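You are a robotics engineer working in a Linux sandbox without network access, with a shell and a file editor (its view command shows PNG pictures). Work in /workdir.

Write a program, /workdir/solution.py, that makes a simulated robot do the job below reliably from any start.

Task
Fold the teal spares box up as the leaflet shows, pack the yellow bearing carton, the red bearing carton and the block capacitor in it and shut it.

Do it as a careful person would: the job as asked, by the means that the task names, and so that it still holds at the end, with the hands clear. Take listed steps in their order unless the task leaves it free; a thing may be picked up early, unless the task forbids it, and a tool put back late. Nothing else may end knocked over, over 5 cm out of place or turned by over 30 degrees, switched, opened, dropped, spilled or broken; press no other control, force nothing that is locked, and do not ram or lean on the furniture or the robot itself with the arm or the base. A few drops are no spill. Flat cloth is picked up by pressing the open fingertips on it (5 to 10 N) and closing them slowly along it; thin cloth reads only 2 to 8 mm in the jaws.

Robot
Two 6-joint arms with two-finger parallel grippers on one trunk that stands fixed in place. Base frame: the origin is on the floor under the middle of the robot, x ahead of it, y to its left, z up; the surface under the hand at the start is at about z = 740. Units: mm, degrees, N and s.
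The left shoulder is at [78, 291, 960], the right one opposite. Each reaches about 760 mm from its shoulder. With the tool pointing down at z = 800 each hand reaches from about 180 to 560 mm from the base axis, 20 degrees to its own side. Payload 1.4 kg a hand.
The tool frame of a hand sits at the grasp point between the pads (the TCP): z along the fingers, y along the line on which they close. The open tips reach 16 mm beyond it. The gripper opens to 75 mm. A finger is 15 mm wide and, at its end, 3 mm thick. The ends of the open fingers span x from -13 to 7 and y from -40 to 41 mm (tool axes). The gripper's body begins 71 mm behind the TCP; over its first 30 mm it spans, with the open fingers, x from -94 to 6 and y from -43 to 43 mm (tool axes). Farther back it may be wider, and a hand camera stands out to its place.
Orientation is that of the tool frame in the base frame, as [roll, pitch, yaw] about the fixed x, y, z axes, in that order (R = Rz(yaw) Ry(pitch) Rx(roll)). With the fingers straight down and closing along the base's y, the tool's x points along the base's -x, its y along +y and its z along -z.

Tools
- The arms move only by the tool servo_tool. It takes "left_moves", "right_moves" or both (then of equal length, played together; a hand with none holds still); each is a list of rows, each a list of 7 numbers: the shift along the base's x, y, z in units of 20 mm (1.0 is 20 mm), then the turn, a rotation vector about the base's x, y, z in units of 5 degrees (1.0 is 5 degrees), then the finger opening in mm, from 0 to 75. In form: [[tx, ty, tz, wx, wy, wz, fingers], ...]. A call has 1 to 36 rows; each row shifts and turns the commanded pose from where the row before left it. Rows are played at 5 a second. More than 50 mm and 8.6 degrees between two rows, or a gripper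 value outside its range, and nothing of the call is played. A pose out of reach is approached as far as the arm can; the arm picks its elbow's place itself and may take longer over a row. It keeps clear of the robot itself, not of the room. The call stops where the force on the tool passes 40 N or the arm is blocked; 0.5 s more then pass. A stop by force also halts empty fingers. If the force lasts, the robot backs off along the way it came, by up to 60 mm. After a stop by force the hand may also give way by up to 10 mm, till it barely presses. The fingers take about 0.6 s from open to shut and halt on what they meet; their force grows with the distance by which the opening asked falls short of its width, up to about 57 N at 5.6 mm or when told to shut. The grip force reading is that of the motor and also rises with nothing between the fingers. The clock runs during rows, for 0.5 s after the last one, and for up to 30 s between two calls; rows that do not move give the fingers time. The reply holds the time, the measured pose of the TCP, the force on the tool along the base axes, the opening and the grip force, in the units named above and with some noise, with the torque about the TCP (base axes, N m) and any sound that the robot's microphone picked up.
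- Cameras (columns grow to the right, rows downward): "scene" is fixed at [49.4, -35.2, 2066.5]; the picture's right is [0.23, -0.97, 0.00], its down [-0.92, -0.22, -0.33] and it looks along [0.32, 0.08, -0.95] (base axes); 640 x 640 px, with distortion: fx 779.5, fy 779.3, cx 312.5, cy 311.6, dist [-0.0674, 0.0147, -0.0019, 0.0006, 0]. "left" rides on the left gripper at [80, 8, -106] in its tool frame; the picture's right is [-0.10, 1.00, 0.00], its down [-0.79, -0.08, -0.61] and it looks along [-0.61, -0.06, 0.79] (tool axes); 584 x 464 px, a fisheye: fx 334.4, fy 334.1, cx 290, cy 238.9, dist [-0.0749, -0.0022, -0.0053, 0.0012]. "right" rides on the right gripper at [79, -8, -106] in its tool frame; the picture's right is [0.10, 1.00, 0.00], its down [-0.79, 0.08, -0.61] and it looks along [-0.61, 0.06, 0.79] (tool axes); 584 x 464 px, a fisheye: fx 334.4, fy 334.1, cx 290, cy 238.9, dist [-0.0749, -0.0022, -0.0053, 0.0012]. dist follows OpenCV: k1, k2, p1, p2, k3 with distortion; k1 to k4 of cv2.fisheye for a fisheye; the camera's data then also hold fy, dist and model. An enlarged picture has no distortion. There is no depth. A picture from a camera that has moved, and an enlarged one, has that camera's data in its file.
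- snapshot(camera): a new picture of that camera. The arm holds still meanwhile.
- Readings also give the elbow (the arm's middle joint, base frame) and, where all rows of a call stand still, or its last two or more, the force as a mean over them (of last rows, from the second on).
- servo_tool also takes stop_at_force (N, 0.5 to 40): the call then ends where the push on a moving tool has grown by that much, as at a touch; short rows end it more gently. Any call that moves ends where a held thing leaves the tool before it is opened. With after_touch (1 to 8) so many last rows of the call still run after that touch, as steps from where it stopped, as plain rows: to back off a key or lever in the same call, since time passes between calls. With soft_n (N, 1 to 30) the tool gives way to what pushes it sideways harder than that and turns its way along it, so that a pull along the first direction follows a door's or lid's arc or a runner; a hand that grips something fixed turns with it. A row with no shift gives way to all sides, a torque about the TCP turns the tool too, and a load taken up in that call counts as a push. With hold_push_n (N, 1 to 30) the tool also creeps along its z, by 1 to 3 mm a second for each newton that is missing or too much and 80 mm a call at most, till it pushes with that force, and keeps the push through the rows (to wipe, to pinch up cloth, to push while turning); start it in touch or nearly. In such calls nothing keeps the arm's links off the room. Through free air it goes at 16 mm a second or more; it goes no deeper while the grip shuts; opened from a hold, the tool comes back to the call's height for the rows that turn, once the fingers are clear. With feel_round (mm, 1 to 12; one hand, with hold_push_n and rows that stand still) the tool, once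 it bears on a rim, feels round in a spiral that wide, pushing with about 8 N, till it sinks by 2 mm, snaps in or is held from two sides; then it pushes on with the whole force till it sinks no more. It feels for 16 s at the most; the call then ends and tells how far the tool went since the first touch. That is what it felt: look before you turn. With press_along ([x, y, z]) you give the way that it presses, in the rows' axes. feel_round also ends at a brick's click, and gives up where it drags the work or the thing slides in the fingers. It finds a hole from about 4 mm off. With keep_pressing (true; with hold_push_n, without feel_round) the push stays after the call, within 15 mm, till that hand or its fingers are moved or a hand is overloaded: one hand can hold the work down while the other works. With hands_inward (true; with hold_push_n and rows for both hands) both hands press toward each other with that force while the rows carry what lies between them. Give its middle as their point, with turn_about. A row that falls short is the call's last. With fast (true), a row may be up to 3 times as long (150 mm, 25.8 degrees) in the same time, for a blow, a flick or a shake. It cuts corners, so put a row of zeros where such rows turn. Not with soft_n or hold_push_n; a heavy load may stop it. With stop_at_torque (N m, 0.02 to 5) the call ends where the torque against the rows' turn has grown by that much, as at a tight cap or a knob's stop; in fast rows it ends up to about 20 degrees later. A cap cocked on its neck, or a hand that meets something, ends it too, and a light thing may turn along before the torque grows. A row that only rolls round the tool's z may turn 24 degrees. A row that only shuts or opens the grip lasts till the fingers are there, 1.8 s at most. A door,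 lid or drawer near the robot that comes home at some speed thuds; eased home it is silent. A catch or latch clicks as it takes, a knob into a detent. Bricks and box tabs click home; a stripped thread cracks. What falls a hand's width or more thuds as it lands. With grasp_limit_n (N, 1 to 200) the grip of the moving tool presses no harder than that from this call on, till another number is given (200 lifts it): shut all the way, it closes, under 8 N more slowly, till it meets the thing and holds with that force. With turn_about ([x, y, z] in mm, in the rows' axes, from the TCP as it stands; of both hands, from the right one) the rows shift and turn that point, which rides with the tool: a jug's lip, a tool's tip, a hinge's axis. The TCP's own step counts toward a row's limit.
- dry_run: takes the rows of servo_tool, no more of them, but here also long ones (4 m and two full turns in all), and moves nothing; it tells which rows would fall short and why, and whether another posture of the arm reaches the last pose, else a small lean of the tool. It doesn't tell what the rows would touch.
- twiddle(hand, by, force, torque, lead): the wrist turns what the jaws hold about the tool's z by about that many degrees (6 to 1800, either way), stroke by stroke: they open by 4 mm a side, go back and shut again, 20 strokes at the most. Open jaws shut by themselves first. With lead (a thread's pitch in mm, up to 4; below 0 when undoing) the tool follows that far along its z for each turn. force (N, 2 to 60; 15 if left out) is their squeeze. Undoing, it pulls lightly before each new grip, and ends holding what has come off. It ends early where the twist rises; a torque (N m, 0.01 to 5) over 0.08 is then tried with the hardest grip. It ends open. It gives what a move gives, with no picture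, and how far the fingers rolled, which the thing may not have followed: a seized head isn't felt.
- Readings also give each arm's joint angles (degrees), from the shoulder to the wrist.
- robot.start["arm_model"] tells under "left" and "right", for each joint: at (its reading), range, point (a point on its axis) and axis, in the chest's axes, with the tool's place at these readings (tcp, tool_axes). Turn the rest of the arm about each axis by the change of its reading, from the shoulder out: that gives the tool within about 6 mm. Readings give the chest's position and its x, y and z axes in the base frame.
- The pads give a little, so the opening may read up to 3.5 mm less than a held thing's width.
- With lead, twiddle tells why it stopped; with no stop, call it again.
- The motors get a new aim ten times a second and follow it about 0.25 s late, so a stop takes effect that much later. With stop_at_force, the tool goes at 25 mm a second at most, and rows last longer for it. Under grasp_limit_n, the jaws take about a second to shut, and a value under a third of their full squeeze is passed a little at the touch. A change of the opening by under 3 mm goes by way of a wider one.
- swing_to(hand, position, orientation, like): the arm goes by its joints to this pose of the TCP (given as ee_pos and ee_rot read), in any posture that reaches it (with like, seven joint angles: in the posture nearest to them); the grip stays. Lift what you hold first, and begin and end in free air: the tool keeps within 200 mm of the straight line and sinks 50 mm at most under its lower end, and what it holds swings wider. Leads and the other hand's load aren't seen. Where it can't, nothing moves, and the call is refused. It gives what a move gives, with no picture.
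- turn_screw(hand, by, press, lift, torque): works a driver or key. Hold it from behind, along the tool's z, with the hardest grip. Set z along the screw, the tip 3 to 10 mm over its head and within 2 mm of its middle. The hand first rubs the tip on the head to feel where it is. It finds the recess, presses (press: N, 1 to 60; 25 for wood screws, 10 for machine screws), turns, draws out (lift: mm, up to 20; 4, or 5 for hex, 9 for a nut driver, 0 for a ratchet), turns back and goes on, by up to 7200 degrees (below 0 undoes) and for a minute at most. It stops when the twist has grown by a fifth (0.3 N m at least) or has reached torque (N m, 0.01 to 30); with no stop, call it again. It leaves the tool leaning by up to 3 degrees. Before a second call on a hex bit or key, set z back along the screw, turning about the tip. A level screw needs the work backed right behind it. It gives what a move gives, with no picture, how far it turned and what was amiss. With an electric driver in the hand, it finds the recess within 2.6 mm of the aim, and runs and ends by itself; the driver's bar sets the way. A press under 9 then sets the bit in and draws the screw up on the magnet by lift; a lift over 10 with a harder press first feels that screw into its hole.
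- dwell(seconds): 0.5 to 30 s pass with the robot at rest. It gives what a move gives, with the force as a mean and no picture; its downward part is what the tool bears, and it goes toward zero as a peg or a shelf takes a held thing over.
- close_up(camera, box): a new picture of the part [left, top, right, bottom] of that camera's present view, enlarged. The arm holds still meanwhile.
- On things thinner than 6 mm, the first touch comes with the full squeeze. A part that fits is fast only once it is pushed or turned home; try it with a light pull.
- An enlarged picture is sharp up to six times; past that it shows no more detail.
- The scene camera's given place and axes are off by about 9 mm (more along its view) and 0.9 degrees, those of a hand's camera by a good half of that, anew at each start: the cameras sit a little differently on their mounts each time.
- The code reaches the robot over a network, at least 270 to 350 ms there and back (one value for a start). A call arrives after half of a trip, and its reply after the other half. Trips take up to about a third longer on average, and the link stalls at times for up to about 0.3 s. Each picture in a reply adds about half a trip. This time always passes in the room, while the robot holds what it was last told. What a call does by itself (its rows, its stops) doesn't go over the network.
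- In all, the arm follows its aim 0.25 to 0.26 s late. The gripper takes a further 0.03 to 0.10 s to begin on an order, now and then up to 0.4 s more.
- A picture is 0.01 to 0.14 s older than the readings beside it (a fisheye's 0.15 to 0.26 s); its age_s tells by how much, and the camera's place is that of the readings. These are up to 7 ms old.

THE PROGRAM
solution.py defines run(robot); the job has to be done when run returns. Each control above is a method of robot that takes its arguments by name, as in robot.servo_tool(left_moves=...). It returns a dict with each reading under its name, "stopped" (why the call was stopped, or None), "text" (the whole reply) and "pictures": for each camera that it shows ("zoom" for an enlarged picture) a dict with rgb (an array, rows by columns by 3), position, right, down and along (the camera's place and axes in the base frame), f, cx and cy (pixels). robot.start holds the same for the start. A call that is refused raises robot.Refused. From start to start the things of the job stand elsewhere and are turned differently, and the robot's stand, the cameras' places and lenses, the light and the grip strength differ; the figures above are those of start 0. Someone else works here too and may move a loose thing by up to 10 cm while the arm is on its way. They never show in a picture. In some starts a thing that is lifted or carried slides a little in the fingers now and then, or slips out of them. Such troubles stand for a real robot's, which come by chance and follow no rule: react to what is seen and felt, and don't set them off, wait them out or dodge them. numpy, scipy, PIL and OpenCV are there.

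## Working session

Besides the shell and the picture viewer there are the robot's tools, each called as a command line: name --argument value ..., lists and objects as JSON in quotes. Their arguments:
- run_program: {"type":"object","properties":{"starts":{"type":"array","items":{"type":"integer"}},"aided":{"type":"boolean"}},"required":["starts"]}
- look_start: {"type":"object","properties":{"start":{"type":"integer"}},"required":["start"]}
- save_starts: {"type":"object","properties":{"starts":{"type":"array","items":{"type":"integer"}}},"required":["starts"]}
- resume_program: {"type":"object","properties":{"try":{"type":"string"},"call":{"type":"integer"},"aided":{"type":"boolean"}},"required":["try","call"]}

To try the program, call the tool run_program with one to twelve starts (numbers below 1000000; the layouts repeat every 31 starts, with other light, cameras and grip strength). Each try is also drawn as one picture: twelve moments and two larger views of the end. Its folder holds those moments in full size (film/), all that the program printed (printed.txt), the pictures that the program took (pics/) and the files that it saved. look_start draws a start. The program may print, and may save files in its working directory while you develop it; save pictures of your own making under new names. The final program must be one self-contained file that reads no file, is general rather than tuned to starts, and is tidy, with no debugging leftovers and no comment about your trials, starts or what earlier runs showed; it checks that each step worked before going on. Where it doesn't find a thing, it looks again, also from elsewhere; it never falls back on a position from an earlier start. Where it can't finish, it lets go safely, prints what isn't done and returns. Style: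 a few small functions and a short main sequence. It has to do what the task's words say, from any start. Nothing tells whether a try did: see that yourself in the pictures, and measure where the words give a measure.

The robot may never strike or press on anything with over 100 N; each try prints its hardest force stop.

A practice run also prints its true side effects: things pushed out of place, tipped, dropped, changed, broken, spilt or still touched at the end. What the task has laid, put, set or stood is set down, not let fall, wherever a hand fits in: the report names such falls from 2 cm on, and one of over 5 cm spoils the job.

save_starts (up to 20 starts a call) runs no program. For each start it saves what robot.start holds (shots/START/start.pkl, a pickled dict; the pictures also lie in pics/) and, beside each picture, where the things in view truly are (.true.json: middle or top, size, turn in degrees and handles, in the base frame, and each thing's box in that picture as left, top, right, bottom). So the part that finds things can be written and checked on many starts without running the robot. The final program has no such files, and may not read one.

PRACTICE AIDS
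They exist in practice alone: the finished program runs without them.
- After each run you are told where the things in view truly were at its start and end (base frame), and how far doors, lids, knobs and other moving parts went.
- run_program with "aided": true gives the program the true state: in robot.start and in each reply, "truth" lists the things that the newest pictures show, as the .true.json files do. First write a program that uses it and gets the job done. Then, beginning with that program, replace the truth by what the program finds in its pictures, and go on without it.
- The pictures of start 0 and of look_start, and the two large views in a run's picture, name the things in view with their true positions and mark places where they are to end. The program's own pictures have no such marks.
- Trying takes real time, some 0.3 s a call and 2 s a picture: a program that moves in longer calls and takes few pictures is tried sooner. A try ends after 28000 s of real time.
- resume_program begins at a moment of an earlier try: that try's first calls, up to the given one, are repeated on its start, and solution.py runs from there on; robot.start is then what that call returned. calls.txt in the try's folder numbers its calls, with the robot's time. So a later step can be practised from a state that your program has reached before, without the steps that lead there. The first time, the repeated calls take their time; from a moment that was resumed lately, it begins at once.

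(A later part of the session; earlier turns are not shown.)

```bash
cd /workdir; cat src/a_base.py src/b_box.py
```

```text
"""Fold the teal spares box, pack two cartons and a capacitor in it and shut it.

Lengths are in mm, angles in degrees, forces in N. A pose is a 4 x 4 matrix; that of a
hand has its origin between the ends of the fingers. The box frame lies on the table
under the middle of the floor panel, with x toward the lid.
"""
from collections import namedtuple
from contextlib import contextmanager, suppress
from itertools import product

import cv2
import numpy as np
from scipy.ndimage import map_coordinates
from scipy.optimize import least_squares
from scipy.spatial.transform import Rotation

TABLE = 740.0
CARD = 2.7
OPEN = 75.0
UP = np.array([0.0, 0.0, 1.0])
HANDS = ("left", "right")


class Trouble(Exception):
    """A step did not work."""


# ---------------------------------------------------------------- poses

def heading(angle):
    return np.array([np.cos(np.radians(angle)), np.sin(np.radians(angle)), 0.0])


def wrap(angle):
    return (angle + 180.0) % 360.0 - 180.0


def shift(vector):
    pose = np.eye(4)
    pose[:3, 3] = vector
    return pose


def turn(vector, about=(0.0, 0.0, 0.0)):
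    """The pose that turns by a rotation vector about a point."""
    pose = np.eye(4)
    pose[:3, :3] = cv2.Rodrigues(np.radians(np.asarray(vector, float)))[0]
    pose[:3, 3] = about - pose[:3, :3] @ about
    return pose


def turn_between(first, second):
    return Rotation.from_matrix(second[:3, :3] @ first[:3, :3].T).as_rotvec(degrees=True)


def blend(first, second, share):
    pose = turn(share * turn_between(first, second)) @ first
    pose[:3, 3] = first[:3, 3] + share * (second[:3, 3] - first[:3, 3])
    return pose


def carry(pose, points):
    return np.asarray(points, float) @ pose[:3, :3].T + pose[:3, 3]


def on_table(place):
    """The pose of a frame that lies on the table at (x, y, heading)."""
    return shift([place[0], place[1], TABLE]) @ turn(UP * place[2])


def aim(point, camera, pitch=0.0, lean=0.0, toward=0.0):
    """A hand that points down at a point, with its camera on the side of a heading.

    Its top is tipped to the camera's side by pitch, then to the heading toward by lean.
    """
    upright = turn(UP * camera) @ np.diag([1.0, -1.0, -1.0, 1.0])
    return shift(point) @ turn(heading(toward + 90) * lean) @ turn(heading(camera + 90) * pitch) @ upright


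# ---------------------------------------------------------------- arms

SHOULDERS = {"left": np.array([60.0, 300.0, 960.0]), "right": np.array([60.0, -300.0, 960.0])}
JOINT_AXES = np.eye(3)[[2, 1, 1, 1, 0, 2]]
LINKS = np.array([[20, 0, 0], [0, 0, 264], [0, 0, 252.2], [0, 0, 74], [0, 0, 0], [43.8, 0, 182.5]])
JOINT_RANGE = np.array([[-110, 110], [-85, 115], [20, 155], [-73, 100], [-85, 85], [-117, 117]])
STIFFNESS = np.radians([80e3, 80e3, 80e3, 12e3, 12e3, 12e3])  # N mm per degree
FRICTION = np.array([0.12, 0.35, 0.28, 0.34, 0.24, 0.18])  # how far a moving joint trails its command
FLEX = 0.065  # the share of a joint's give that its reading misses
TCP = shift([0, 0, -16])
# Balls (link, x, y, z, radius) that cover the forearm, the wrist, the hand and its camera.
BALLS = np.array([[3, 0, 0, -180, 34], [3, 0, 0, -110, 30], [3, 0, 0, -40, 36], [3, 10, 0, 14, 46], [4, 0, 0, -9, 32],
                  [4, -68, 0, -3, 35], [6, -44, 0, -170, 31], [6, -44, 0, -125, 31], [6, -13, 0, -57, 20], [6, 0, 0, -10, 11],
                  [6, -89, 60, -87, 8], [6, -89, -60, -87, 8], [6, -80, 0, -95, 18], [6, -10, 42, -95, 10],
                  [6, -10, -42, -95, 10], [6, 38, 0, -135, 8], [6, 87, 0, -133, 15]])

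# A way point of a hand: its pose, its opening, and the force and torque (N mm) that it exerts.
Way = namedtuple("Way", "pose width push", defaults=[np.zeros(6)])


def chain(hand, joints):
    """The poses of the shoulder and of the six links, the last being the hand; joints may be an array of postures."""
    poses = [np.broadcast_to(shift(SHOULDERS[hand]), (*joints.shape[:-1], 4, 4))]
    for axis, link, angles in zip(JOINT_AXES, LINKS, np.moveaxis(np.radians(joints), -1, 0)):
        skew = np.pad(np.cross(np.eye(3), axis), (0, 1))
        turned = np.eye(4) + np.multiply.outer(np.sin(angles), skew) + np.multiply.outer(1 - np.cos(angles), skew @ skew)
        poses.append(poses[-1] @ turned @ shift(link))
    return np.stack(poses, -3)


def solve(hand, pose, bent=0):
    """The joint angles for a pose of the hand, or an array of poses; the elbow stays bent by so much."""
    axes = pose[..., :3, :3]
    wrist = pose[..., :3, 3] - axes @ LINKS[5] - SHOULDERS[hand]
    swing = np.arctan2(wrist[..., 1], wrist[..., 0])
    outward = np.stack([np.cos(swing), np.sin(swing), 0 * swing], -1)
    fingers = axes[..., 2]
    pitch = np.arctan2(-(fingers * outward).sum(-1), -fingers[..., 2])
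    tilt = -np.arcsin((fingers * np.cross(UP, outward)).sum(-1))
    unrolled = UP * np.sin(pitch)[..., None] - outward * np.cos(pitch)[..., None]
    roll = np.arctan2(-(unrolled * axes[..., 1]).sum(-1), (unrolled * axes[..., 0]).sum(-1))
    upper, fore, link = LINKS[1:4, 2]
    out = np.hypot(wrist[..., 0], wrist[..., 1]) - LINKS[0, 0] + link * np.sin(pitch)
    high = wrist[..., 2] + link * np.cos(pitch)
    elbow = np.arccos(np.clip((out ** 2 + high ** 2 - upper ** 2 - fore ** 2) / (2 * upper * fore), -1, heading(bent)[0]))
    lift = np.arctan2(out, high) - np.arctan2(fore * np.sin(elbow), upper + fore * np.cos(elbow))
    return np.degrees(np.stack([swing, lift, elbow, np.pi + pitch - lift - elbow, tilt, roll], -1))


def joint_margins(hand, poses):
    """By how many degrees the tightest joint stays within its range at each pose."""
    joints = solve(hand, np.asarray(poses))
    return np.minimum(joints - JOINT_RANGE[:, 0], JOINT_RANGE[:, 1] - joints).min(-1)


def balls(hand, joints):
    poses = np.take(chain(hand, joints), BALLS[:, 0], -3)
    return np.einsum("...kij,kj->...ki", poses[..., :3, :3], BALLS[:, 1:4]) + poses[..., :3, 3]


def clearance(left, right):
    """How far the arms are apart in each pair of postures."""
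    apart = np.linalg.norm(balls("left", left)[..., None, :] - balls("right", right)[..., None, :, :], axis=-1)
    return (apart - BALLS[:, 4:] - BALLS[:, 4]).min((-2, -1))


def give(hand, joints, push):
    """By how much the soft joints give way when the hand pushes."""
    poses = chain(hand, joints)
    axes = np.einsum("...kij,kj->...ki", poses[..., :6, :3, :3], JOINT_AXES)
    levers = np.cross(axes, poses[..., 6:, :3, 3] - poses[..., :6, :3, 3])
    return np.einsum("...kj,...j->...k", np.concatenate([levers, axes], -1), push) / STIFFNESS


class Arm:
    """One soft arm: what it reads, what it was told and how both differ from the truth."""

    def __init__(self, name, start):
        self.name = name
        self.offsets = np.zeros(6)
        self.slack = np.zeros(6)
        self.read(start)
        self.lens = np.linalg.inv(self.read_pose) @ camera_pose(start["pictures"][name])
        self.mount = np.eye(4)
        self.restart()

    def read(self, reply):
        angles = Rotation.from_euler("xyz", reply[self.name + "_ee_rot"], degrees=True)
        tcp = shift(reply[self.name + "_ee_pos"]) @ turn(angles.as_rotvec(degrees=True))
        self.read_pose = tcp @ np.linalg.inv(TCP)
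        self.joints = solve(self.name, self.read_pose)
        self.width = np.clip(reply[self.name + "_width"], 0, OPEN)

    def restart(self):
        """After a stop the robot commands about the pose that it measured."""
        self.command = self.read_pose @ TCP
        self.wanted, self.flex = self.joints, 0.0
        self.way = Way(self.pose, self.width)
        self.adrift = True

    @property
    def pose(self):
        return chain(self.name, self.joints + self.offsets - self.flex)[6]

    def rows(self, way):
        """The rows that take the hand to a way point and make it push with its force."""
        joints = solve(self.name, way.pose, 17)
        wanted = joints - self.offsets
        self.slack = np.clip(self.slack + (wanted - self.wanted) / 0.3, -1, 1)
        deflection = give(self.name, joints, way.push)
        deep = chain(self.name, joints + deflection)[6] @ TCP
        excess = max(np.linalg.norm((deep - way.pose @ TCP)[:3, 3]) / 108, np.linalg.norm(turn_between(way.pose, deep)) / 18, 1)
        command = chain(self.name, wanted + FRICTION * self.slack + deflection / excess)[6] @ TCP
        step = np.r_[(command - self.command)[:3, 3] / 20, turn_between(self.command, command) / 5]
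        count = int(max(np.linalg.norm(step[:3]) / 2.45, np.linalg.norm(step[3:]) / 1.7)) + 1
        self.command, self.wanted, self.way, self.flex = command, wanted, way, FLEX * deflection / excess
        return [[*map(float, step / count), float(way.width)]] * count


def steps_between(first, second, step):
    """How many rows it takes between two way points, at step mm a row and with a gentle change of force."""
    return int(max(np.linalg.norm((second.pose - first.pose)[:3, 3]) / step,
                   np.linalg.norm(turn_between(first.pose, second.pose)) / 7,
                   np.linalg.norm((second.push - first.push)[:3]) / 5) - 1e-6) + 1


def between(first, second, count):
    return [Way(blend(first.pose, second.pose, share), second.width, first.push + share * (second.push - first.push))
            for share in np.arange(1, count + 1) / count]


def line(first, second, step):
    return between(first, second, steps_between(first, second, step))


# ---------------------------------------------------------------- cameras

def camera_pose(picture):
    pose = shift(picture["position"])
    axes = np.stack([picture["right"], picture["down"], picture["along"]], 1)
    pose[:3, :3] = Rotation.from_matrix(axes).as_matrix()
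    return pose


def project(picture, eye, points):
    """The pixels of points, for a camera at the pose eye."""
    x, y, z = np.moveaxis((points - eye[:3, 3]) @ eye[:3, :3], -1, 0)
    if picture.get("model") == "fisheye":
        radius = np.hypot(x, y) + 1e-9
        angle = np.minimum(np.arctan2(radius, z), 1.3)
        gain = angle * np.polyval([*picture["dist"][::-1], 1], angle ** 2) / radius
    else:
        k1, k2 = picture.get("dist", (0, 0))[:2]
        gain = np.polyval([k2, k1, 1], (x ** 2 + y ** 2) / z ** 2) / z
    return np.stack([picture["cx"] + picture["f"] * gain * x,
                     picture["cy"] + picture.get("fy", picture["f"]) * gain * y], -1)


def sample(image, pixels):
    return map_coordinates(image, [pixels[..., 1], pixels[..., 0]], order=1, cval=0.0)


def tealness(rgb):
    """Well above 0 on the card, below 0 on the table and on cut edges, near 0 on the grey robot."""
    rgb = rgb.astype("f4")
    return (rgb[..., 1] + rgb[..., 2] - 2 * rgb[..., 0]) / (rgb.sum(-1) + 30)


FINGER_ENDS = np.array([[5.3, -38.9, -0.3], [5.3, 38.9, -0.3]])


def find_finger_end(picture, near):
    """The pixel of the tip of a grey finger that is seen against the card, or None."""
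    size, scale = 180, picture["f"] / 668
    to_picture = np.array([[scale, 0, near[0] - scale * size / 2], [0, scale, near[1] - scale * size / 2]])
    patch = cv2.warpAffine(cv2.GaussianBlur(picture["rgb"].astype("f4"), (0, 0), 0.7), to_picture, (size, size),
                           flags=cv2.INTER_CUBIC | cv2.WARP_INVERSE_MAP, borderMode=cv2.BORDER_REPLICATE)
    grey = (np.ptp(patch, axis=-1) < 0.2 * (patch.max(-1) + 15)).astype("u1")
    labels = cv2.connectedComponents(cv2.morphologyEx(grey, cv2.MORPH_OPEN, np.ones((3, 3), "u1")))[1]
    if not labels[-1].any():
        return None
    finger = labels == np.bincount(labels[-1][labels[-1] > 0]).argmax()
    row = np.argmax(finger.any(1))
    column = int(np.nonzero(finger[row])[0].mean())
    if not (14 <= row <= size - 25 and 14 < column < size - 14) or finger[row + 12].sum() > 30:
        return None
    behind = np.median(patch[row - 12:row - 7, column - 6:column + 7], (0, 1))
    own = np.median(patch[row + 8:row + 14][finger[row + 8:row + 14]], 0)
    hue = behind - behind.mean()
    share = (patch[row - 8:row + 12, column - 12:column + 13] - own) @ hue / (hue @ (behind - own))
    tip = cv2.resize(share, None, fx=4, fy=4, interpolation=cv2.INTER_CUBIC) < 0.5
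    top = np.argmax(tip.sum(1) >= 24)
    if tip[top].sum() < 24:
        return None
    return to_picture @ [column - 12.375 + np.nonzero(tip[top:top + 24])[1].mean() / 4, row - 8.5 + top / 4, 1]


def fit_mount(picture, lens):
    """How a hand's camera is off its given place, from where it sees the open fingers; or None."""
    ends = [find_finger_end(picture, pixel) for pixel in project(picture, lens, FINGER_ENDS)]
    if ends[0] is None or ends[1] is None:
        return None

    def mount(error):
        return shift(error[:3]) @ turn(error[3:], lens[:3, 3])

    def misfit(error):
        pixels = project(picture, mount(error) @ lens, FINGER_ENDS) - ends
        return np.r_[pixels.ravel() * 1000 / picture["f"], error[:3] / 5, error[3:] / 0.4]

    return mount(least_squares(misfit, np.zeros(6)).x)


# ---------------------------------------------------------------- the box

# A panel hangs on its parent by a crease through the point hinge and lies toward the heading out.
Panel = namedtuple("Panel", "parent hinge out outline")


def both_halves(half):
    return half + [(x, -y) for x, y in half[::-1]]


def blank_panels():
    panels = {
        "floor": Panel(None, (0, 0), 0, both_halves([(71.5, 76.5), (-71.5, 76.5)])),
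        "front wall": Panel("floor", (-71.5, 0), 180, both_halves([(-71.5, 77.8), (-119.6, 77.8)])),
        "wall top": Panel("front wall", (-119.6, 0), 180, both_halves([(-119.6, 73.6), (-126.5, 73.6)])),
        "inner wall": Panel("wall top", (-126.5, 0), 180, both_halves(
            [(-126.5, 73.5), (-173, 70.7), (-173, 61), (-175.7, 59), (-175.7, 25), (-173, 23)])),
        "back wall": Panel("floor", (71.5, 0), 0, both_halves([(119.7, 77.8), (71.5, 77.8)])),
        "lid": Panel("back wall", (119.7, 0), 0, both_halves([(252.7, 72), (119.7, 72)])),
        "flap": Panel("lid", (252.7, 0), 0, both_halves([(293, 55.5), (252.7, 66.5)]))}
    for side, sign in (("left", 1), ("right", -1)):
        for name, parent, hinge, out, outline in (
                ("side", "floor", (0, 76.5), 90, [(68.2, 76.5), (68.2, 124.5), (-68.2, 124.5), (-68.2, 76.5)]),
                ("front ear", side + " side", (-68.2, 100), 180,
                 [(-68.2, 122.7), (-108, 122.7), (-127.8, 112.3), (-127.8, 79.4), (-68.2, 79.4)]),
                ("back ear", side + " side", (68.2, 100), 0,
                 [(68.2, 79.4), (123.3, 79.4), (123.3, 112.3), (104.5, 122.7), (68.2, 122.7)]),
                ("wing", "lid", (200, 72), 90,
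                 [(245, 72), (231, 111.7), (170, 111.7), (146, 98), (133, 87), (127.5, 79), (126, 72)])):
            panels[f"{side} {name}"] = Panel(parent, (hinge[0], sign * hinge[1]), sign * out,
                                             [(x, sign * y) for x, y in outline[::sign]])
    return panels


PANELS = blank_panels()
NAMES = list(PANELS)
STRIP = ("front wall", "wall top", "inner wall")
< truncated lines 330-358 >
...oints, normals = map(np.array, zip(*rim))
    return numbers, points, normals, panel_at(points + 0.8 * normals) < 0


RIM_PANELS, RIM_POINTS, RIM_NORMALS, RIM_CUT = rim_points()
OUTLINES = [np.linspace(corners, np.roll(corners, -1, 0), 10, endpoint=False, axis=1).reshape(-1, 3)
            for corners in (np.pad(panel.outline, ((0, 0), (0, 1))) for panel in PANELS.values())]


def panel_poses(shape):
    """The poses that take each panel from the flat blank to its place. A shape is x, y, heading and the creases' angles."""
    poses = {None: on_table(shape[:3])}
    for (name, panel), angle in zip(PANELS.items(), [0, *shape[3:]]):
        poses[name] = poses[panel.parent] @ turn(heading(panel.out - 90) * angle, (*panel.hinge, CARD / 2))
    return np.array([poses[name] for name in NAMES])


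def first_hit(poses, origin, points):
    """Where the lines from origin through points first meet the card, as a share of the way to the points."""
    nearest = np.full(points.shape[:-1], np.inf)
    for number, back in enumerate(np.linalg.inv(poses)):
        start = carry(back, origin)
        rays = carry(back, points) - start
        share = (CARD * (start[2] > CARD / 2) - start[2]) / (rays[..., 2] + 1e-9)
        meets = (share > 0) & (panel_at(start + share[..., None] * rays) == number)
        nearest = np.where(meets, np.minimum(nearest, share), nearest)
    return nearest


def rim_in_space(poses, origin, lift=CARD / 2):
    """The rim points, lifted on to those faces of the card that look toward origin, with the edges' and the faces' normals."""
    poses = poses[RIM_PANELS]
    points = np.einsum("kij,kj->ki", poses[:, :3, :3], RIM_POINTS) + poses[:, :3, 3]
    faces = poses[:, :3, 2]
    points += faces * np.sign(((origin - points) * faces).sum(1))[:, None] * lift
    return points, np.einsum("kij,kj->ki", poses[:, :3, :3], RIM_NORMALS), faces


class View:
    """A picture, made ready for finding the card's edges in it."""

    def __init__(self, picture):
        self.picture = picture
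        rgb = picture["rgb"].astype("f4")
        self.teal = tealness(rgb)
        self.level = rgb[..., 1] + rgb[..., 2] - 2 * rgb[..., 0]
        self.lit = (cv2.erode(cv2.dilate(rgb.max(-1), np.ones((5, 5))), np.ones((17, 17))) > 6).astype("f4")
        self.card = (self.teal > 0.2) & (self.lit > 0)
        self.table = np.median(rgb[(self.teal < -0.08) & (self.lit > 0)], 0)
        gaudy = ((rgb.min(-1) < 0.45 * rgb[..., 0]) & (self.teal < 0)).astype("u1")
        cartons = cv2.dilate(cv2.erode(gaudy, np.ones((5, 5))), np.ones((35, 35))) > 0
        self.bare = (self.teal < -0.1) & (rgb.sum(-1) > 0.4 * self.table.sum()) & ~cartons

    def rim(self, shape, eye):
        """The rim points that should show as an edge: their numbers, pixels and outward directions."""
        poses, origin = panel_poses(shape), eye[:3, 3]
        points, normals, faces = rim_in_space(poses, origin)
        pixels = project(self.picture, eye, points)
        along = project(self.picture, eye, points + np.cross(normals, faces)) - pixels
        across = along[:, ::-1] * [1, -1] / (np.linalg.norm(along, axis=1)[:, None] + 1e-9)
        across *= np.sign(((project(self.picture, eye, points + normals) - pixels) * across).sum(1))[:, None]
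        sight = (origin - points) / np.linalg.norm(origin - points, axis=1)[:, None]
        beyond = normals - sight * (normals * sight).sum(1)[:, None]
        beyond /= np.linalg.norm(beyond, axis=1)[:, None]
        free = np.isinf(first_hit(poses, origin, points + 2.5 * beyond))
        striped = RIM_CUT & ((normals * sight).sum(1) > 0.55) & (points[:, 2] > TABLE + 10)
        shown = (free | striped) & (first_hit(poses, origin, points) > 0.98) & (sample(self.lit, pixels) > 0.9)
        return np.nonzero(shown)[0], pixels[shown], across[shown]

    def edges(self, pixels, across, reach):
        """How far out from each pixel the teal ends, and whether such an end was found."""
        steps = np.arange(-reach - 6, reach + 6.1, 0.5)
        lines = pixels[:, None] + steps[:, None] * across[:, None]
        aside = across[:, None, ::-1] * [2, -2]
        teal, level = (sum(sample(image, lines + k * aside) for k in (-1, 0, 1)) / 3 for image in (self.teal, self.level))
        ends = (teal[:, 6:-18] > 0.18) & (np.minimum(teal[:, 17:-7], teal[:, 22:-2]) < -0.04)
        drop = np.where(ends, level[:, 8:-16] - level[:, 16:-8], 0) / (1 + np.abs(steps[12:-12]) / reach)
        best = drop.argmax(1) + 12
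        near = np.take_along_axis(level, best[:, None] + np.arange(-6, 7), 1)
        inside, outside = near[:, :2].mean(1)[:, None], near[:, -2:].mean(1)[:, None]
        filled = np.clip((near - outside) / (inside - outside + 1e-6), 0, 1).sum(1)
        return steps[best] + (filled - 6.5) / 2, drop.max(1, initial=0) > 8

    def drawing(self, shape, eye):
        """Where the picture should show the panels' teal faces, and where their brown cut edges."""
        poses, origin = panel_poses(shape), eye[:3, 3]
        drawn = np.zeros(self.teal.shape, "u1")
        for pose, outline in zip(poses, OUTLINES):
            for face in (0, CARD):
                cv2.fillPoly(drawn, [np.rint(project(self.picture, eye, carry(pose, outline + face * UP))).astype("i4")], 1)
        points, normals, faces = rim_in_space(poses, origin, 0)
        cut = RIM_CUT & (((origin - points) * normals).sum(1) > 0) & (first_hit(poses, origin, points + normals) > 0.98)
        strips = [points + along * np.cross(normals, faces) + up * faces for along, up in [(3, 1.4), (-3, 1.4), (-3, -1.4), (3, -1.4)]]
        for strip in project(self.picture, eye, np.stack(strips, 1)[cut]):
            cv2.fillConvexPoly(drawn, np.rint(strip).astype("i4"), 2)
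        return (drawn == 1).astype("u1"), drawn == 2

    def compare(self, shape, eye):
        """The pixels that are teal as they should be, and those that plainly have the wrong colour."""
        faces, cuts = self.drawing(shape, eye)
        near = cv2.dilate(faces, np.ones((71, 71))) > cv2.dilate(faces, np.ones((5, 5)))
        wrong = (self.card & near & ~cuts) | (self.bare & (cv2.erode(faces, np.ones((5, 5))) > 0))
        return self.card & (faces > 0), wrong | (cuts & (cv2.erode(self.card.astype("u1"), np.ones((7, 7))) > 0))


TABLE_COLOUR = np.array([1.19, 1.03, 0.78])
CELL = 4.0
GROUND = np.stack(np.meshgrid(np.arange(80, 900, CELL), np.arange(-560, 560, CELL), [TABLE], indexing="ij"), -1)[:, :, 0]


def colour_gains(picture):
    """The gains that take a camera's colour cast off, judged by the table: the brightest of what lies before the robot."""
    pixels = project(picture, camera_pose(picture), GROUND[50:125, 40:240].reshape(-1, 3))
    rgb = np.stack([sample(picture["rgb"][..., colour].astype("f4"), pixels) for colour in range(3)], 1)
    rgb = rgb[rgb.min(1) > 5]
    table = np.median(rgb[rgb.sum(1).argsort()][len(rgb) * 60 // 100:len(rgb) * 85 // 100], 0)
    return TABLE_COLOUR * table.mean() / table


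def balanced(picture, gains):
    return {**picture, "rgb": np.clip(np.rint(picture["rgb"] * gains), 0, 255).astype("u1")}


def search_box(views, shape, turns):
    """The place (x, y, heading) at which the box best covers the teal in some (view, eye) pairs."""
    votes = 0
    for view, eye in views:
        pixels = project(view.picture, eye, GROUND)
        teal = sample(view.teal, pixels) * sample(view.lit, pixels)
        votes = votes + 1.0 * (teal > 0.2) - 1.0 * (teal < -0.1)
    span = np.arange(-320, 321, CELL)
    patch = np.stack(np.meshgrid(span, span, [0], indexing="ij"), -1)[:, :, 0] + [shape[0], shape[1], TABLE]
    cover = np.isfinite(first_hit(panel_poses(shape), views[0][1][:3, 3], patch)).astype("f4")
    stamp = 2 * cover - cv2.dilate(cover, np.ones((11, 11)))
    middle = len(span) // 2
    votes = np.pad(np.clip(votes, -1, 1).astype("f4"), middle)
    best = []
    for angle in turns:
        turned = cv2.warpAffine(stamp, cv2.getRotationMatrix2D((middle, middle), float(angle), 1), stamp.shape)
        score, cell = cv2.minMaxLoc(cv2.matchTemplate(votes, turned, cv2.TM_CCORR))[1::2]
        best.append((score, *GROUND[cell[1], cell[0], :2], shape[2] + angle))
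    return np.array(max(best)[1:])


def standing(shape):
    """The points of the rim that stand above the table."""
    rim = rim_in_space(panel_poses(shape), UP)[0]
    return rim[rim[:, 2] > TABLE + 14]


def gap(points, point):
    """How far, on the table's plane, a point is from the nearest of some points."""
    return np.linalg.norm(points[:, :2] - point[:2], axis=1).min(initial=999)


def reset(state, cover, index, value, spread):
    state[index] = value
    cover[index, :] = cover[:, index] = 0
    cover[index, index] = np.square(spread)


def likely_angles(name):
    """The shapes that a panel, with those that are worked along with it, may be left in."""
    if name == "front wall":
        strips = [(0, 0, 0), (3, 3, 14), (15, 8, 20), (35, 10, 22), (25, 52, 62), (50, 30, 30), (52, 52, 62), (89, 80, 100)]
        return [dict(zip(STRIP, angles)) for angles in strips]
    if name == "lid":
        lids = [(0, 0), (14, 3), (30, 10), (47, 12), (47, 38), (50, 55), (66, 12), (68, 55), (85, 66), (87, 80), (89, 91)]
        return [{"back wall": wall, name: lid} for wall, lid in lids]
    return [{name: angle} for angle in (0, 14, 32, 50, 68, 86, 102) if name in PANELS]


Fit = namedtuple("Fit", "cost surprise mismatch edges guess state cover")


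class Tracker:
    """A Kalman filter for the arms' joint offsets and the box's shape, fed by the hand cameras."""

    def __init__(self, arms):
        self.state = np.zeros(15 + len(NAMES) - 1)
        self.cover = np.diag(np.r_[[2.5] * 12, 30, 30, 5, [0.2] * (len(NAMES) - 1)] ** 2)
        self.shape = self.state[12:]
        self.guesses = []
        for number, arm in enumerate(arms.values()):
            arm.offsets = self.state[6 * number:6 * number + 6]

    @property
    def place(self):
        return self.shape[:3].copy()

    @property
    def frame(self):
        return on_table(self.shape)

    def angle(self, name):
        return self.shape[2 + NAMES.index(name)]

    def expect_place(self, place):
        reset(self.state, self.cover, [12, 13, 14], place, [30, 30, 10])

    def expect_angle(self, name, angle, spread=8.0):
        reset(self.state, self.cover, 14 + NAMES.index(name), angle, spread)

    def eye(self, arm, view, state=None):
        """Where the camera truly was when it took a picture."""
        first = 6 * HANDS.index(arm.name)
        offsets = (self.state if state is None else state)[first:first + 6]
        joints = solve(arm.name, camera_pose(view.picture) @ np.linalg.inv(arm.lens))
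        return chain(arm.name, joints + offsets)[6] @ arm.mount @ arm.lens

    def fit(self, arm, view, guess, search, moved):
        """Explain a picture's edges from a guess of some angles, perhaps searching for the box and taking it as moved."""
        expected, cover = self.state.copy(), self.cover.copy()
        for name, angle in guess.items():
            reset(expected, cover, 14 + NAMES.index(name), angle, 8)
        state = expected.copy()
        if search:
            state[12:15] = search_box([(view, self.eye(arm, view))], state[12:], np.arange(-60, 61, 3))
        if moved:
            reset(expected, cover, [12, 13, 14], state[12:15], [30, 30, 10])
        first = 6 * HANDS.index(arm.name)
        drift = np.r_[np.zeros(12), 1.0, 1.0, 0.4, np.where(np.abs(state[15:]) > 3, 1.0, 0.1)]
        drift[first:first + 6] = 0.15
        prior = np.linalg.inv(cover + np.diag(drift ** 2))

        def pixels_at(state, numbers):
            eye = self.eye(arm, view, state)
            return project(view.picture, eye, rim_in_space(panel_poses(state[12:]), eye[:3, 3])[0][numbers])

        for reach in (30,) * search + (20, 10, 5, 3, 3):
            numbers, pixels, across = view.rim(state[12:], self.eye(arm, view, state))
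            miss, found = view.edges(pixels, across, reach)
            slopes = np.zeros((len(numbers), len(state)))
            for index in np.nonzero(drift > 0.1)[0]:
                nudged = state + 0.01 * (np.arange(len(state)) == index)
                slopes[:, index] = np.clip(((pixels_at(nudged, numbers) - pixels) * across).sum(1) / 0.01, -30, 30)
            noise, step = max(reach / 4, 1.0), np.zeros(len(state))
            for _ in range(6):
                weights = found * np.where(RIM_CUT[numbers], 1, 0.1) / (noise ** 2 + (miss - slopes @ step) ** 2)
                information = prior + slopes.T @ (weights[:, None] * slopes)
                step = np.linalg.solve(information, prior @ (expected - state) + slopes.T @ (weights * miss))
            state += step
        right, wrong = np.sum(view.compare(state[12:], self.eye(arm, view, state)), (1, 2))
        surprise = (state - expected) @ prior @ (state - expected) / 2 + 8 * moved
        return Fit(wrong / 40 + surprise + 8 * len(guess) ** 0.5, surprise, wrong / (right + 1), found.sum(), guess, state,
                   np.linalg.inv(information))

    def rivals(self, arm, view, state):
        """The guesses that would best mend what a state leaves unexplained in a picture."""
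        eye = self.eye(arm, view, state)
        wrong, gains = view.compare(state[12:], eye)[1], []
        for guess in self.guesses if wrong.sum() > 250 else []:
            shape = [*state[12:15], *(guess.get(name, angle) for name, angle in zip(NAMES[1:], state[15:]))]
            other = view.compare(shape, eye)[1]
            gains.append(((wrong > other).sum() - 0.3 * (other > wrong).sum(), guess))
        return [guess for gain, guess in sorted(gains, key=lambda pair: -pair[0])[:3] if gain > 120]

    def explain(self, arm, view, *how):
        """Fit a picture as expected, then with other angles for as long as that helps."""
        best = self.fit(arm, view, {}, *how)
        for _ in range(3):
            fits = [self.fit(arm, view, {**best.guess, **guess}, *how) for guess in self.rivals(arm, view, best.state)]
            if all(fit.cost > best.cost - 1 for fit in fits):
                break
            best = min(fits, key=lambda fit: fit.cost)
        return best

    def update(self, arm, view):
        """Take in a picture, going on from whichever explanation of it fits best."""
        fits = []
        for search, moved in ((False, False), (True, False), (True, True)):
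            fits.append(self.explain(arm, view, search, moved))
            best = min(fits, key=lambda fit: fit.cost)
            if best.edges > 60 and best.mismatch < 0.03 and best.surprise < 16:
                break
        self.best, self.last = best, (int(best.edges), round(100 * float(best.mismatch), 1), [round(fit.cost) for fit in fits] + list(best.guess.values()))  #dbg
        if best.edges < 30 or best.mismatch > 0.25:
            raise Trouble("the box does not show as expected")
        self.state[:], self.cover = best.state, best.cover
```

```bash
cd /workdir; cat src/c_cell.py
```

```text
# ---------------------------------------------------------------- moving and looking

CRUISE = TABLE + 85
HOMES = {"left": Way(aim((330, 290, CRUISE + 60), 180), OPEN), "right": Way(aim((330, -290, CRUISE + 60), 180), OPEN)}


def other_hand(hand):
    return HANDS[hand == "left"]


def leaflet_gap(points, free=0.0):
    """How far points are from the corner of the table where the leaflet stands; up to x = free it is known not to."""
    return np.maximum(max(free, 570) + 0.3 * (points[..., 2] - TABLE) - points[..., 0], -30 - points[..., 1])


def trunk_gap(points):
    """How far the balls of an arm stay from the robot's chest and shoulders."""
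    x, y, z = np.moveaxis(points, -1, 0)
    gaps = np.minimum(np.maximum(x - 165, z - 868), np.maximum(np.hypot(x - 60, np.abs(y) - 300) - 66, z - 1050))
    return (gaps - BALLS[:, 4]).min(-1)


def comfort(hand, poses, free=0.0):
    """How far, in about mm, an arm stays from its joints' limits, the trunk, the wall and the leaflet at each pose."""
    points = balls(hand, solve(hand, np.asarray(poses)))
    gaps = np.minimum(550 - points[..., 1], leaflet_gap(points, free)) - BALLS[:, 4]
    return np.min([2 * joint_margins(hand, poses), trunk_gap(points), gaps.min(-1)], 0)


def route(hand, start, end, height):
    """Way points from one free pose to another, above a height where they lie apart."""
    if np.linalg.norm((end.pose - start.pose)[:2, 3]) < 12 and np.linalg.norm(turn_between(start.pose, end.pose)) < 12:
        return line(start, end, 25)
    first, last = (shift(UP * max(height - way.pose[2, 3], 0)) @ way.pose for way in (start, end))
    joints = solve(hand, np.array([first, last]), 17)
    count = int(max(np.linalg.norm((last - first)[:3, 3]) / 40, np.linalg.norm(np.ptp(joints, axis=0)[3:]) / 8)) + 1
    ways = [Way(first, start.width)]
    for share in np.arange(1, count + 1) / count:
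        pose = chain(hand, joints[0] + share * (joints[1] - joints[0]))[6]
        pose[:3, 3] = blend(first, last, share)[:3, 3]
        ways.append(Way(pose, end.width))
    return line(start, ways[0], 25) + ways[1:] + line(ways[-1], end, 20)


def side_by_side(routes):
    """The way points of the hands as pairs; a hand that is done waits."""
    length = max(map(len, routes.values()))
    return [{hand: ways[min(step, len(ways) - 1)] for hand, ways in routes.items()} for step in range(length)]


class Cell:
    """The robot and what it knows of the box."""

    def __init__(self, robot):
        self.robot = robot
        self.arms = {hand: Arm(hand, robot.start) for hand in HANDS}
        self.gains = {camera: colour_gains(picture) for camera, picture in robot.start["pictures"].items()}
        self.box = Tracker(self.arms)
        self.cruise = dict.fromkeys(HANDS, CRUISE)
        self.shunned = set()
        self.holder = None
        self.carrier = None
        self.items = {}
        self.clicks = 0
        self.trouble = None

    def play(self, routes, grip=200):
        """Play the hands' way points together."""
        rows = {hand: [] for hand in routes}
        for ways in side_by_side(routes):
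            parts = {hand: self.arms[hand].rows(way) for hand, way in ways.items()}
            for hand, part in parts.items():
                rows[hand] += part + [[0] * 6 + part[0][6:]] * (max(map(len, parts.values())) - len(part))
        for first in range(0, max(map(len, rows.values())), 36):
            moves = {hand + "_moves": part[first:first + 36] for hand, part in rows.items()}
            reply = self.robot.servo_tool(**moves, grasp_limit_n=grip)
            for arm in self.arms.values():
                arm.read(reply)
            self.robot.played(self, routes, first + 36 >= max(map(len, rows.values())))  #dbg
            self.clicks += reply["text"].count("click")
            if reply["stopped"]:
                for arm in self.arms.values():
                    arm.restart()
                raise Trouble("a move was stopped: " + reply["stopped"])
            if "hand out of reach" in reply["text"]:
                for arm in self.arms.values():
                    if np.linalg.norm((arm.way.pose - arm.pose)[:3, 3]) > 15:
                        arm.restart()
                    arm.adrift = True
                self.robot.say(reply["text"][reply["text"].index("hand out of reach") - 30:][:200])  #dbg
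                raise Trouble("a hand could not get where it should")

    def move(self, plans, step=6.0, wait=0, grip=200):
        """Move hands in step through way points, by so many mm a row; a holding hand leans against the other's push."""
        if self.holder and self.holder not in plans:
            hold, (ways,) = self.arms[self.holder].way, plans.values()
            plans = {**plans, self.holder: [hold._replace(push=np.r_[-way.push[:2] / 2, hold.push[2:]]) for way in ways]}
        routes = {hand: [self.arms[hand].way] for hand in plans}
        for goals in side_by_side(plans):
            count = max(steps_between(routes[hand][-1], goal, step) for hand, goal in goals.items())
            for hand, goal in goals.items():
                routes[hand] += between(routes[hand][-1], goal, count)
        self.play({hand: ways[1:] + ways[-1:] * wait for hand, ways in routes.items()}, grip)

    def settle(self, arm):
        """In free air, make the robot's command a known one again by naming it outright."""
        arm.restart()
        angles = Rotation.from_matrix(arm.command[:3, :3]).as_euler("xyz", degrees=True)
        with suppress(self.robot.Refused):
            arm.read(self.robot.swing_to(hand=arm.name, position=arm.command[:3, 3].tolist(), orientation=angles.tolist()))
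            arm.adrift = False

    def room(self, stages):
        """The routes for stages of goals, and how near the arms come to each other on them."""
        now = {hand: arm.way for hand, arm in self.arms.items()}
        plans, passed = [], []
        for goals in stages:
            plans.append({hand: route(hand, now[hand], goal, self.cruise[hand]) for hand, goal in goals.items()})
            for ways in side_by_side(plans[-1]):
                now.update(ways)
                joints = np.array([solve(hand, now[hand].pose) for hand in HANDS])
                passed += [joints, joints - [arm.offsets for arm in self.arms.values()]]
        return clearance(*np.moveaxis(passed, 1, 0)).min(), plans

    def travel(self, **goals):
        """Take free hands to poses in free air, together or in turn, as keeps the arms apart."""
        for hand in goals:
            if self.arms[hand].adrift:
                self.settle(self.arms[hand])
        turns = [{hand: goal} for hand, goal in goals.items()]
        choices = [[goals], turns, turns[::-1]]
        if len(goals) == 2:
            choices += [[{hand: HOMES[hand]}] + order for hand, order in zip(goals, (turns[::-1], turns))]
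        options = []
        for stages in choices:
            options.append(self.room(stages))
            if options[-1][0] > 22:
                break
        for routes in max(options, key=lambda option: option[0])[1]:
            self.play({hand: ways + ways[-1:] for hand, ways in routes.items()})

    def send(self, hand, goal):
        """Take one hand to a pose and the other out of its way."""
        self.travel(**{hand: goal, other_hand(hand): HOMES[other_hand(hand)]})

    def picture(self, camera):
        reply = self.robot.snapshot(camera=camera)
        self.clicks += reply["text"].count("click")
        return View(balanced(reply["pictures"][camera], self.gains[camera]))

    def first_views(self):
        return {camera: View(balanced(picture, self.gains[camera])) for camera, picture in self.robot.start["pictures"].items()}

    def look(self, hand):
        """Bring the box's shape up to date from a hand's camera."""
        view = self.picture(hand)
        self.robot.looking(self, hand, view)  #dbg
        self.box.update(self.arms[hand], view)
        self.robot.looked(self, hand)  #dbg

    def sight(self, hand):
        """The box's frame as a hand finds it now; it has to be about where it was expected."""
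        expected = self.box.place
        self.look(hand)
        if np.linalg.norm((self.box.place - expected) * [1, 1, 2.6]) > 40:
            raise Trouble("the box is not where it was")
        return self.box.frame


def way_in(frame, pose, width, force=(0, 0, 0), finger=0.0):
    """A way point from a pose and force in a frame, both meant for a point so far along the jaws."""
    pose, force = frame @ pose, frame[:3, :3] @ force
    return Way(pose @ shift([0, -finger, 0]), width, np.r_[force, np.cross(pose[:3, 1] * finger, force)])


def overlooking(hand, point):
    """The way point of an open hand at a point, with its camera toward its shoulder."""
    x, y, _ = SHOULDERS[hand] - point
    return Way(aim(point, np.degrees(np.arctan2(y, x)), np.interp(np.hypot(x, y), [420, 600], [0, 28])), OPEN)


def raised(way, height):
    return Way(shift(UP * height) @ way.pose, way.width)


def press_down(cell, goals):
    """Lower hands gently on to what lies under them and build up their push."""
    cell.move({hand: [raised(way, 9)] for hand, way in goals.items()}, step=16)
    cell.move({hand: [raised(way, 0), way._replace(push=way.push / 6), way] for hand, way in goals.items()}, step=3.5)


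def let_go(cell, hands, height):
    """Ease the hands' push off where they stand, and lift them."""
    plans, cell.holder = {}, None
    for hand in hands:
        arm = cell.arms[hand]
        eased = raised(arm.way, 0)
        eased.pose[:2, 3] = arm.pose[:2, 3]
        plans[hand] = [eased, raised(eased, 6), raised(eased, height)]
    cell.move(plans, step=18)


def withdraw(cell):
    """Set down what a hand still carries, let go of whatever the hands touch, and lift them straight up."""
    carrier, cell.carrier, cell.holder = cell.arms.get(cell.carrier), None, None
    if carrier and carrier.width > 20:
        with suppress(Trouble):
            cell.move({carrier.name: [raised(Way(carrier.pose, 0), TABLE + 2 - carrier.pose[2, 3])]}, wait=2, grip=30)
    plans = {}
    for hand, arm in cell.arms.items():
        eased = Way(arm.pose, min(arm.width + 12, OPEN))
        plans[hand] = [eased._replace(width=arm.way.width), eased, eased, raised(eased, max(cell.cruise[hand] - eased.pose[2, 3], 0))]
    cell.move(plans, step=10)


@contextmanager
def recovering(cell):
    """Go on after something that fails, with both hands withdrawn."""
    try:
        yield
    except Trouble as trouble:
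        cell.robot.say("TROUBLE", trouble, getattr(cell.box, "last", ""))  #dbg
        cell.robot.film()  #dbg
        cell.trouble = trouble
        with suppress(Trouble):
            withdraw(cell)


def persist(cell, action, check, tries=4):
    """Repeat an action till a check shows that it has worked."""
    for _ in range(tries):
        cell.trouble = Trouble("it did not come out as it should")
        with recovering(cell):
            action()
        with recovering(cell):
            if check():
                return
        cell.robot.say("AGAIN") if tries < 10 else 0  #dbg
    raise cell.trouble


def look_down(cell, hand):
    cell.send(hand, overlooking(hand, carry(cell.box.frame, (-20, 0, 215))))
    cell.look(hand)


def survey(cell, hand):
    """Look at the box from where a hand is, or else from high above it with either hand."""
    with suppress(Trouble):
        return cell.look(hand)
    cell.robot.say("SURVEY", cell.box.last)  #dbg
    with suppress(Trouble):
        return look_down(cell, hand)
    return look_down(cell, other_hand(hand))


def sweep(cell, hand, ways, stride):
    """Lead a hand along an arc, a stride ahead of where it has got to, and push harder when it falls behind."""
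    last, done, effort = len(ways) - 1, 0, 1.0
    for _ in range(last // stride + 12):
        target = min(done + stride, last)
        middle = ways[(done + target + 1) // 2]
        push = middle.push * min(effort, 22 / np.linalg.norm(middle.push[:3]))
        cell.move({hand: [middle._replace(push=push), ways[target]._replace(push=push)]}, step=9)
        done = np.argmin([np.linalg.norm((way.pose - cell.arms[hand].pose)[:3, 3]) for way in ways])
        cell.robot.say("   sweep", target, done, effort)  #dbg
        if done > target + 70:
            raise Trouble("a finger slipped off a panel")
        if done >= last - 3 or (done >= last - 7 and effort > 1.15):
            return
        effort = np.clip(effort + (target - done - 1) / (3 * stride), 0.8, 2.6)
    raise Trouble("a panel would not bend far enough")


def learn_mount(cell, hand):
    """Learn a camera's place on its hand from the fingers seen against the blank."""
    arm = cell.arms[hand]
    for spot in ((0, 0), (0, 0), (-30, 0), (30, 0), (0, 25), (0, -25), (190, 0)):
        with recovering(cell):
            cell.send(hand, overlooking(hand, carry(cell.box.frame, (*spot, 55))))
        zoom = balanced(cell.robot.close_up(camera=hand, box=[130, 95, 460, 390])["pictures"]["zoom"], cell.gains[hand])
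        mount = fit_mount(zoom, np.linalg.inv(arm.read_pose) @ camera_pose(zoom))
        if mount is not None:
            cell.robot.say("mount", hand, mount[:3, 3], spot)  #dbg
            arm.mount = mount
            return
        view = cell.picture(hand)
        cell.box.expect_place(search_box([(view, cell.box.eye(arm, view))], cell.box.shape, np.arange(-180, 180, 4)))
    raise Trouble("the fingers were not seen against the blank")


def find_box(cell):
    """Find the flat blank in the first pictures, then with each hand from near by."""
    views = [(view, camera_pose(view.picture)) for view in cell.first_views().values()]
    cell.box.expect_place(search_box(views, cell.box.shape, np.arange(-180, 180, 4)))
    for hand in HANDS:
        learn_mount(cell, hand)
        survey(cell, hand)


# ---------------------------------------------------------------- sliding the blank

PRESS_SPOTS = [(0, 0), (-45, 0), (-150, 0), (-150, 45), (-150, -45), (95, 0), (170, 0), (225, 0),
               (0, 100), (0, -100), (-95, 100), (-95, -100), (92, 100), (92, -100)]
TABLE_NEAR = 280


def swept_by(path):
    """The points of the table that the flat blank covers along a path."""
    points = np.r_[RIM_POINTS[::2], np.pad(PRESS_SPOTS, ((0, 0), (0, 1)))]
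    return np.concatenate([carry(on_table(place), points) for place in path])


def slide_path(start, goal):
    """Places from a start to a goal, in a bow that keeps the lid's end from swinging out toward the leaflet."""
    goal = np.r_[goal[:2], start[2] + wrap(goal[2] - start[2])]
    straight = np.linspace(start, goal, int(np.linalg.norm((goal - start) * [1, 1, 2.6]) / 10) + 2)
    bow = np.outer(np.sin(np.linspace(0, np.pi, len(straight))), [-0.55, -0.83, 0])
    known = swept_by([start, goal])[:, :2] + 6
    for depth in range(0, 200, 10):
        path = straight + depth * bow
        points = swept_by(path[::2])
        if (points[leaflet_gap(points) < 0, None, :2] < known).all(-1).any(-1).all() or path[:, 0].min() < 290:
            break
    return path


def pressing(hand, path, spot, force=14.0):
    """The poses and pushes of a hand that takes a spot of the blank along a path, leaning back where it is far."""
    track = np.array([carry(on_table(place), (*spot, CARD)) for place in path])
    reach, ahead = SHOULDERS[hand] - track, np.gradient(track, axis=0)
    leans = np.interp(np.hypot(reach[:, 0], reach[:, 1]), [400, 520], [0, 14])
    poses = [aim(point, 180, 0, lean, np.degrees(np.arctan2(y, x))) for point, lean, (x, y, _) in zip(track, leans, reach)]
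    pushes = force * (0.62 * ahead / (np.linalg.norm(ahead, axis=1)[:, None] + 1e-9) - UP)
    return np.array(poses), np.pad(pushes, ((0, 0), (0, 3)))


def postures(arm, path, spot):
    """Along a path: whether a hand can press on a spot, and its commanded joints when lifted, in touch and pushing."""
    poses, pushes = pressing(arm.name, path, spot)
    lifted, joints = shift(UP * (CRUISE - TABLE)) @ poses, solve(arm.name, poses)
    commands = np.array([solve(arm.name, lifted, 17), joints, joints + give(arm.name, joints, pushes)]) - arm.offsets
    usable = (joint_margins(arm.name, poses) > 10) & (joint_margins(arm.name, lifted) > -4) & (poses[:, 0, 3] > TABLE_NEAR)
    return usable & (trunk_gap(balls(arm.name, commands)).min(0) > 8), commands


def plan_stroke(cell, path):
    """How far along a path two hands can take the blank at best, and by which spots; those that have failed come last."""
    lefts, rights = ({spot: postures(arm, path, spot) for spot in PRESS_SPOTS} for arm in cell.arms.values())
    options = []
    for (left, (left_can, left_joints)), (right, (right_can, right_joints)) in product(lefts.items(), rights.items()):
        span = np.linalg.norm(np.subtract(left, right))
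        if span > 165 and left_can[0] and right_can[0]:
            count = np.argmin(np.r_[left_can & right_can & (clearance(left_joints, right_joints).min(0) > 18), False])
            if count > 1 and clearance(left_joints[:2, None, 0], right_joints[:2, 0]).min() > 14:
                failed = len(cell.shunned & {*zip(HANDS, (left, right))})
                options.append((-failed, count, min(span, 300) - abs(left[1]) - abs(right[1]), left, right))
    if not options:
        raise Trouble("the blank cannot be reached with both hands")
    _, count, _, *spots = max(options)
    return count, dict(zip(HANDS, spots))


def slide(cell, goal):
    """Take the flat blank one stroke toward a place by pressing on it with both hands."""
    start = cell.box.place
    path = slide_path(start, goal + [0, 0, np.clip(0.2 * wrap(goal[2] - start[2]), -8, 8)])
    count, spots = plan_stroke(cell, path)
    cell.shunned.update(spots.items())
    cell.robot.say("slide", start, path[count - 1], count, len(path), *spots.values())  #dbg
    cell.travel(**{hand: Way(shift(UP * 40) @ pressing(hand, path, spot)[0][0], 0) for hand, spot in spots.items()})
    landing, stroke = {}, {}
    for hand, spot in spots.items():
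        cell.sight(hand)
        poses, pushes = pressing(hand, path[:count] + np.linspace(cell.box.place - start, [0, 0, 0], count), spot)
        landing[hand] = Way(poses[0], 0, pushes[0] * [0, 0, 1, 0, 0, 0])
        stroke[hand] = [Way(pose, 0, push) for pose, push in zip(poses, pushes)]
        stroke[hand] += stroke[hand][-1:] + [landing[hand]._replace(pose=poses[-1])]
    press_down(cell, landing)
    cell.box.expect_place(path[count - 1])
    cell.move(stroke, step=8)
    cell.shunned.clear()
    let_go(cell, HANDS, 40)
```

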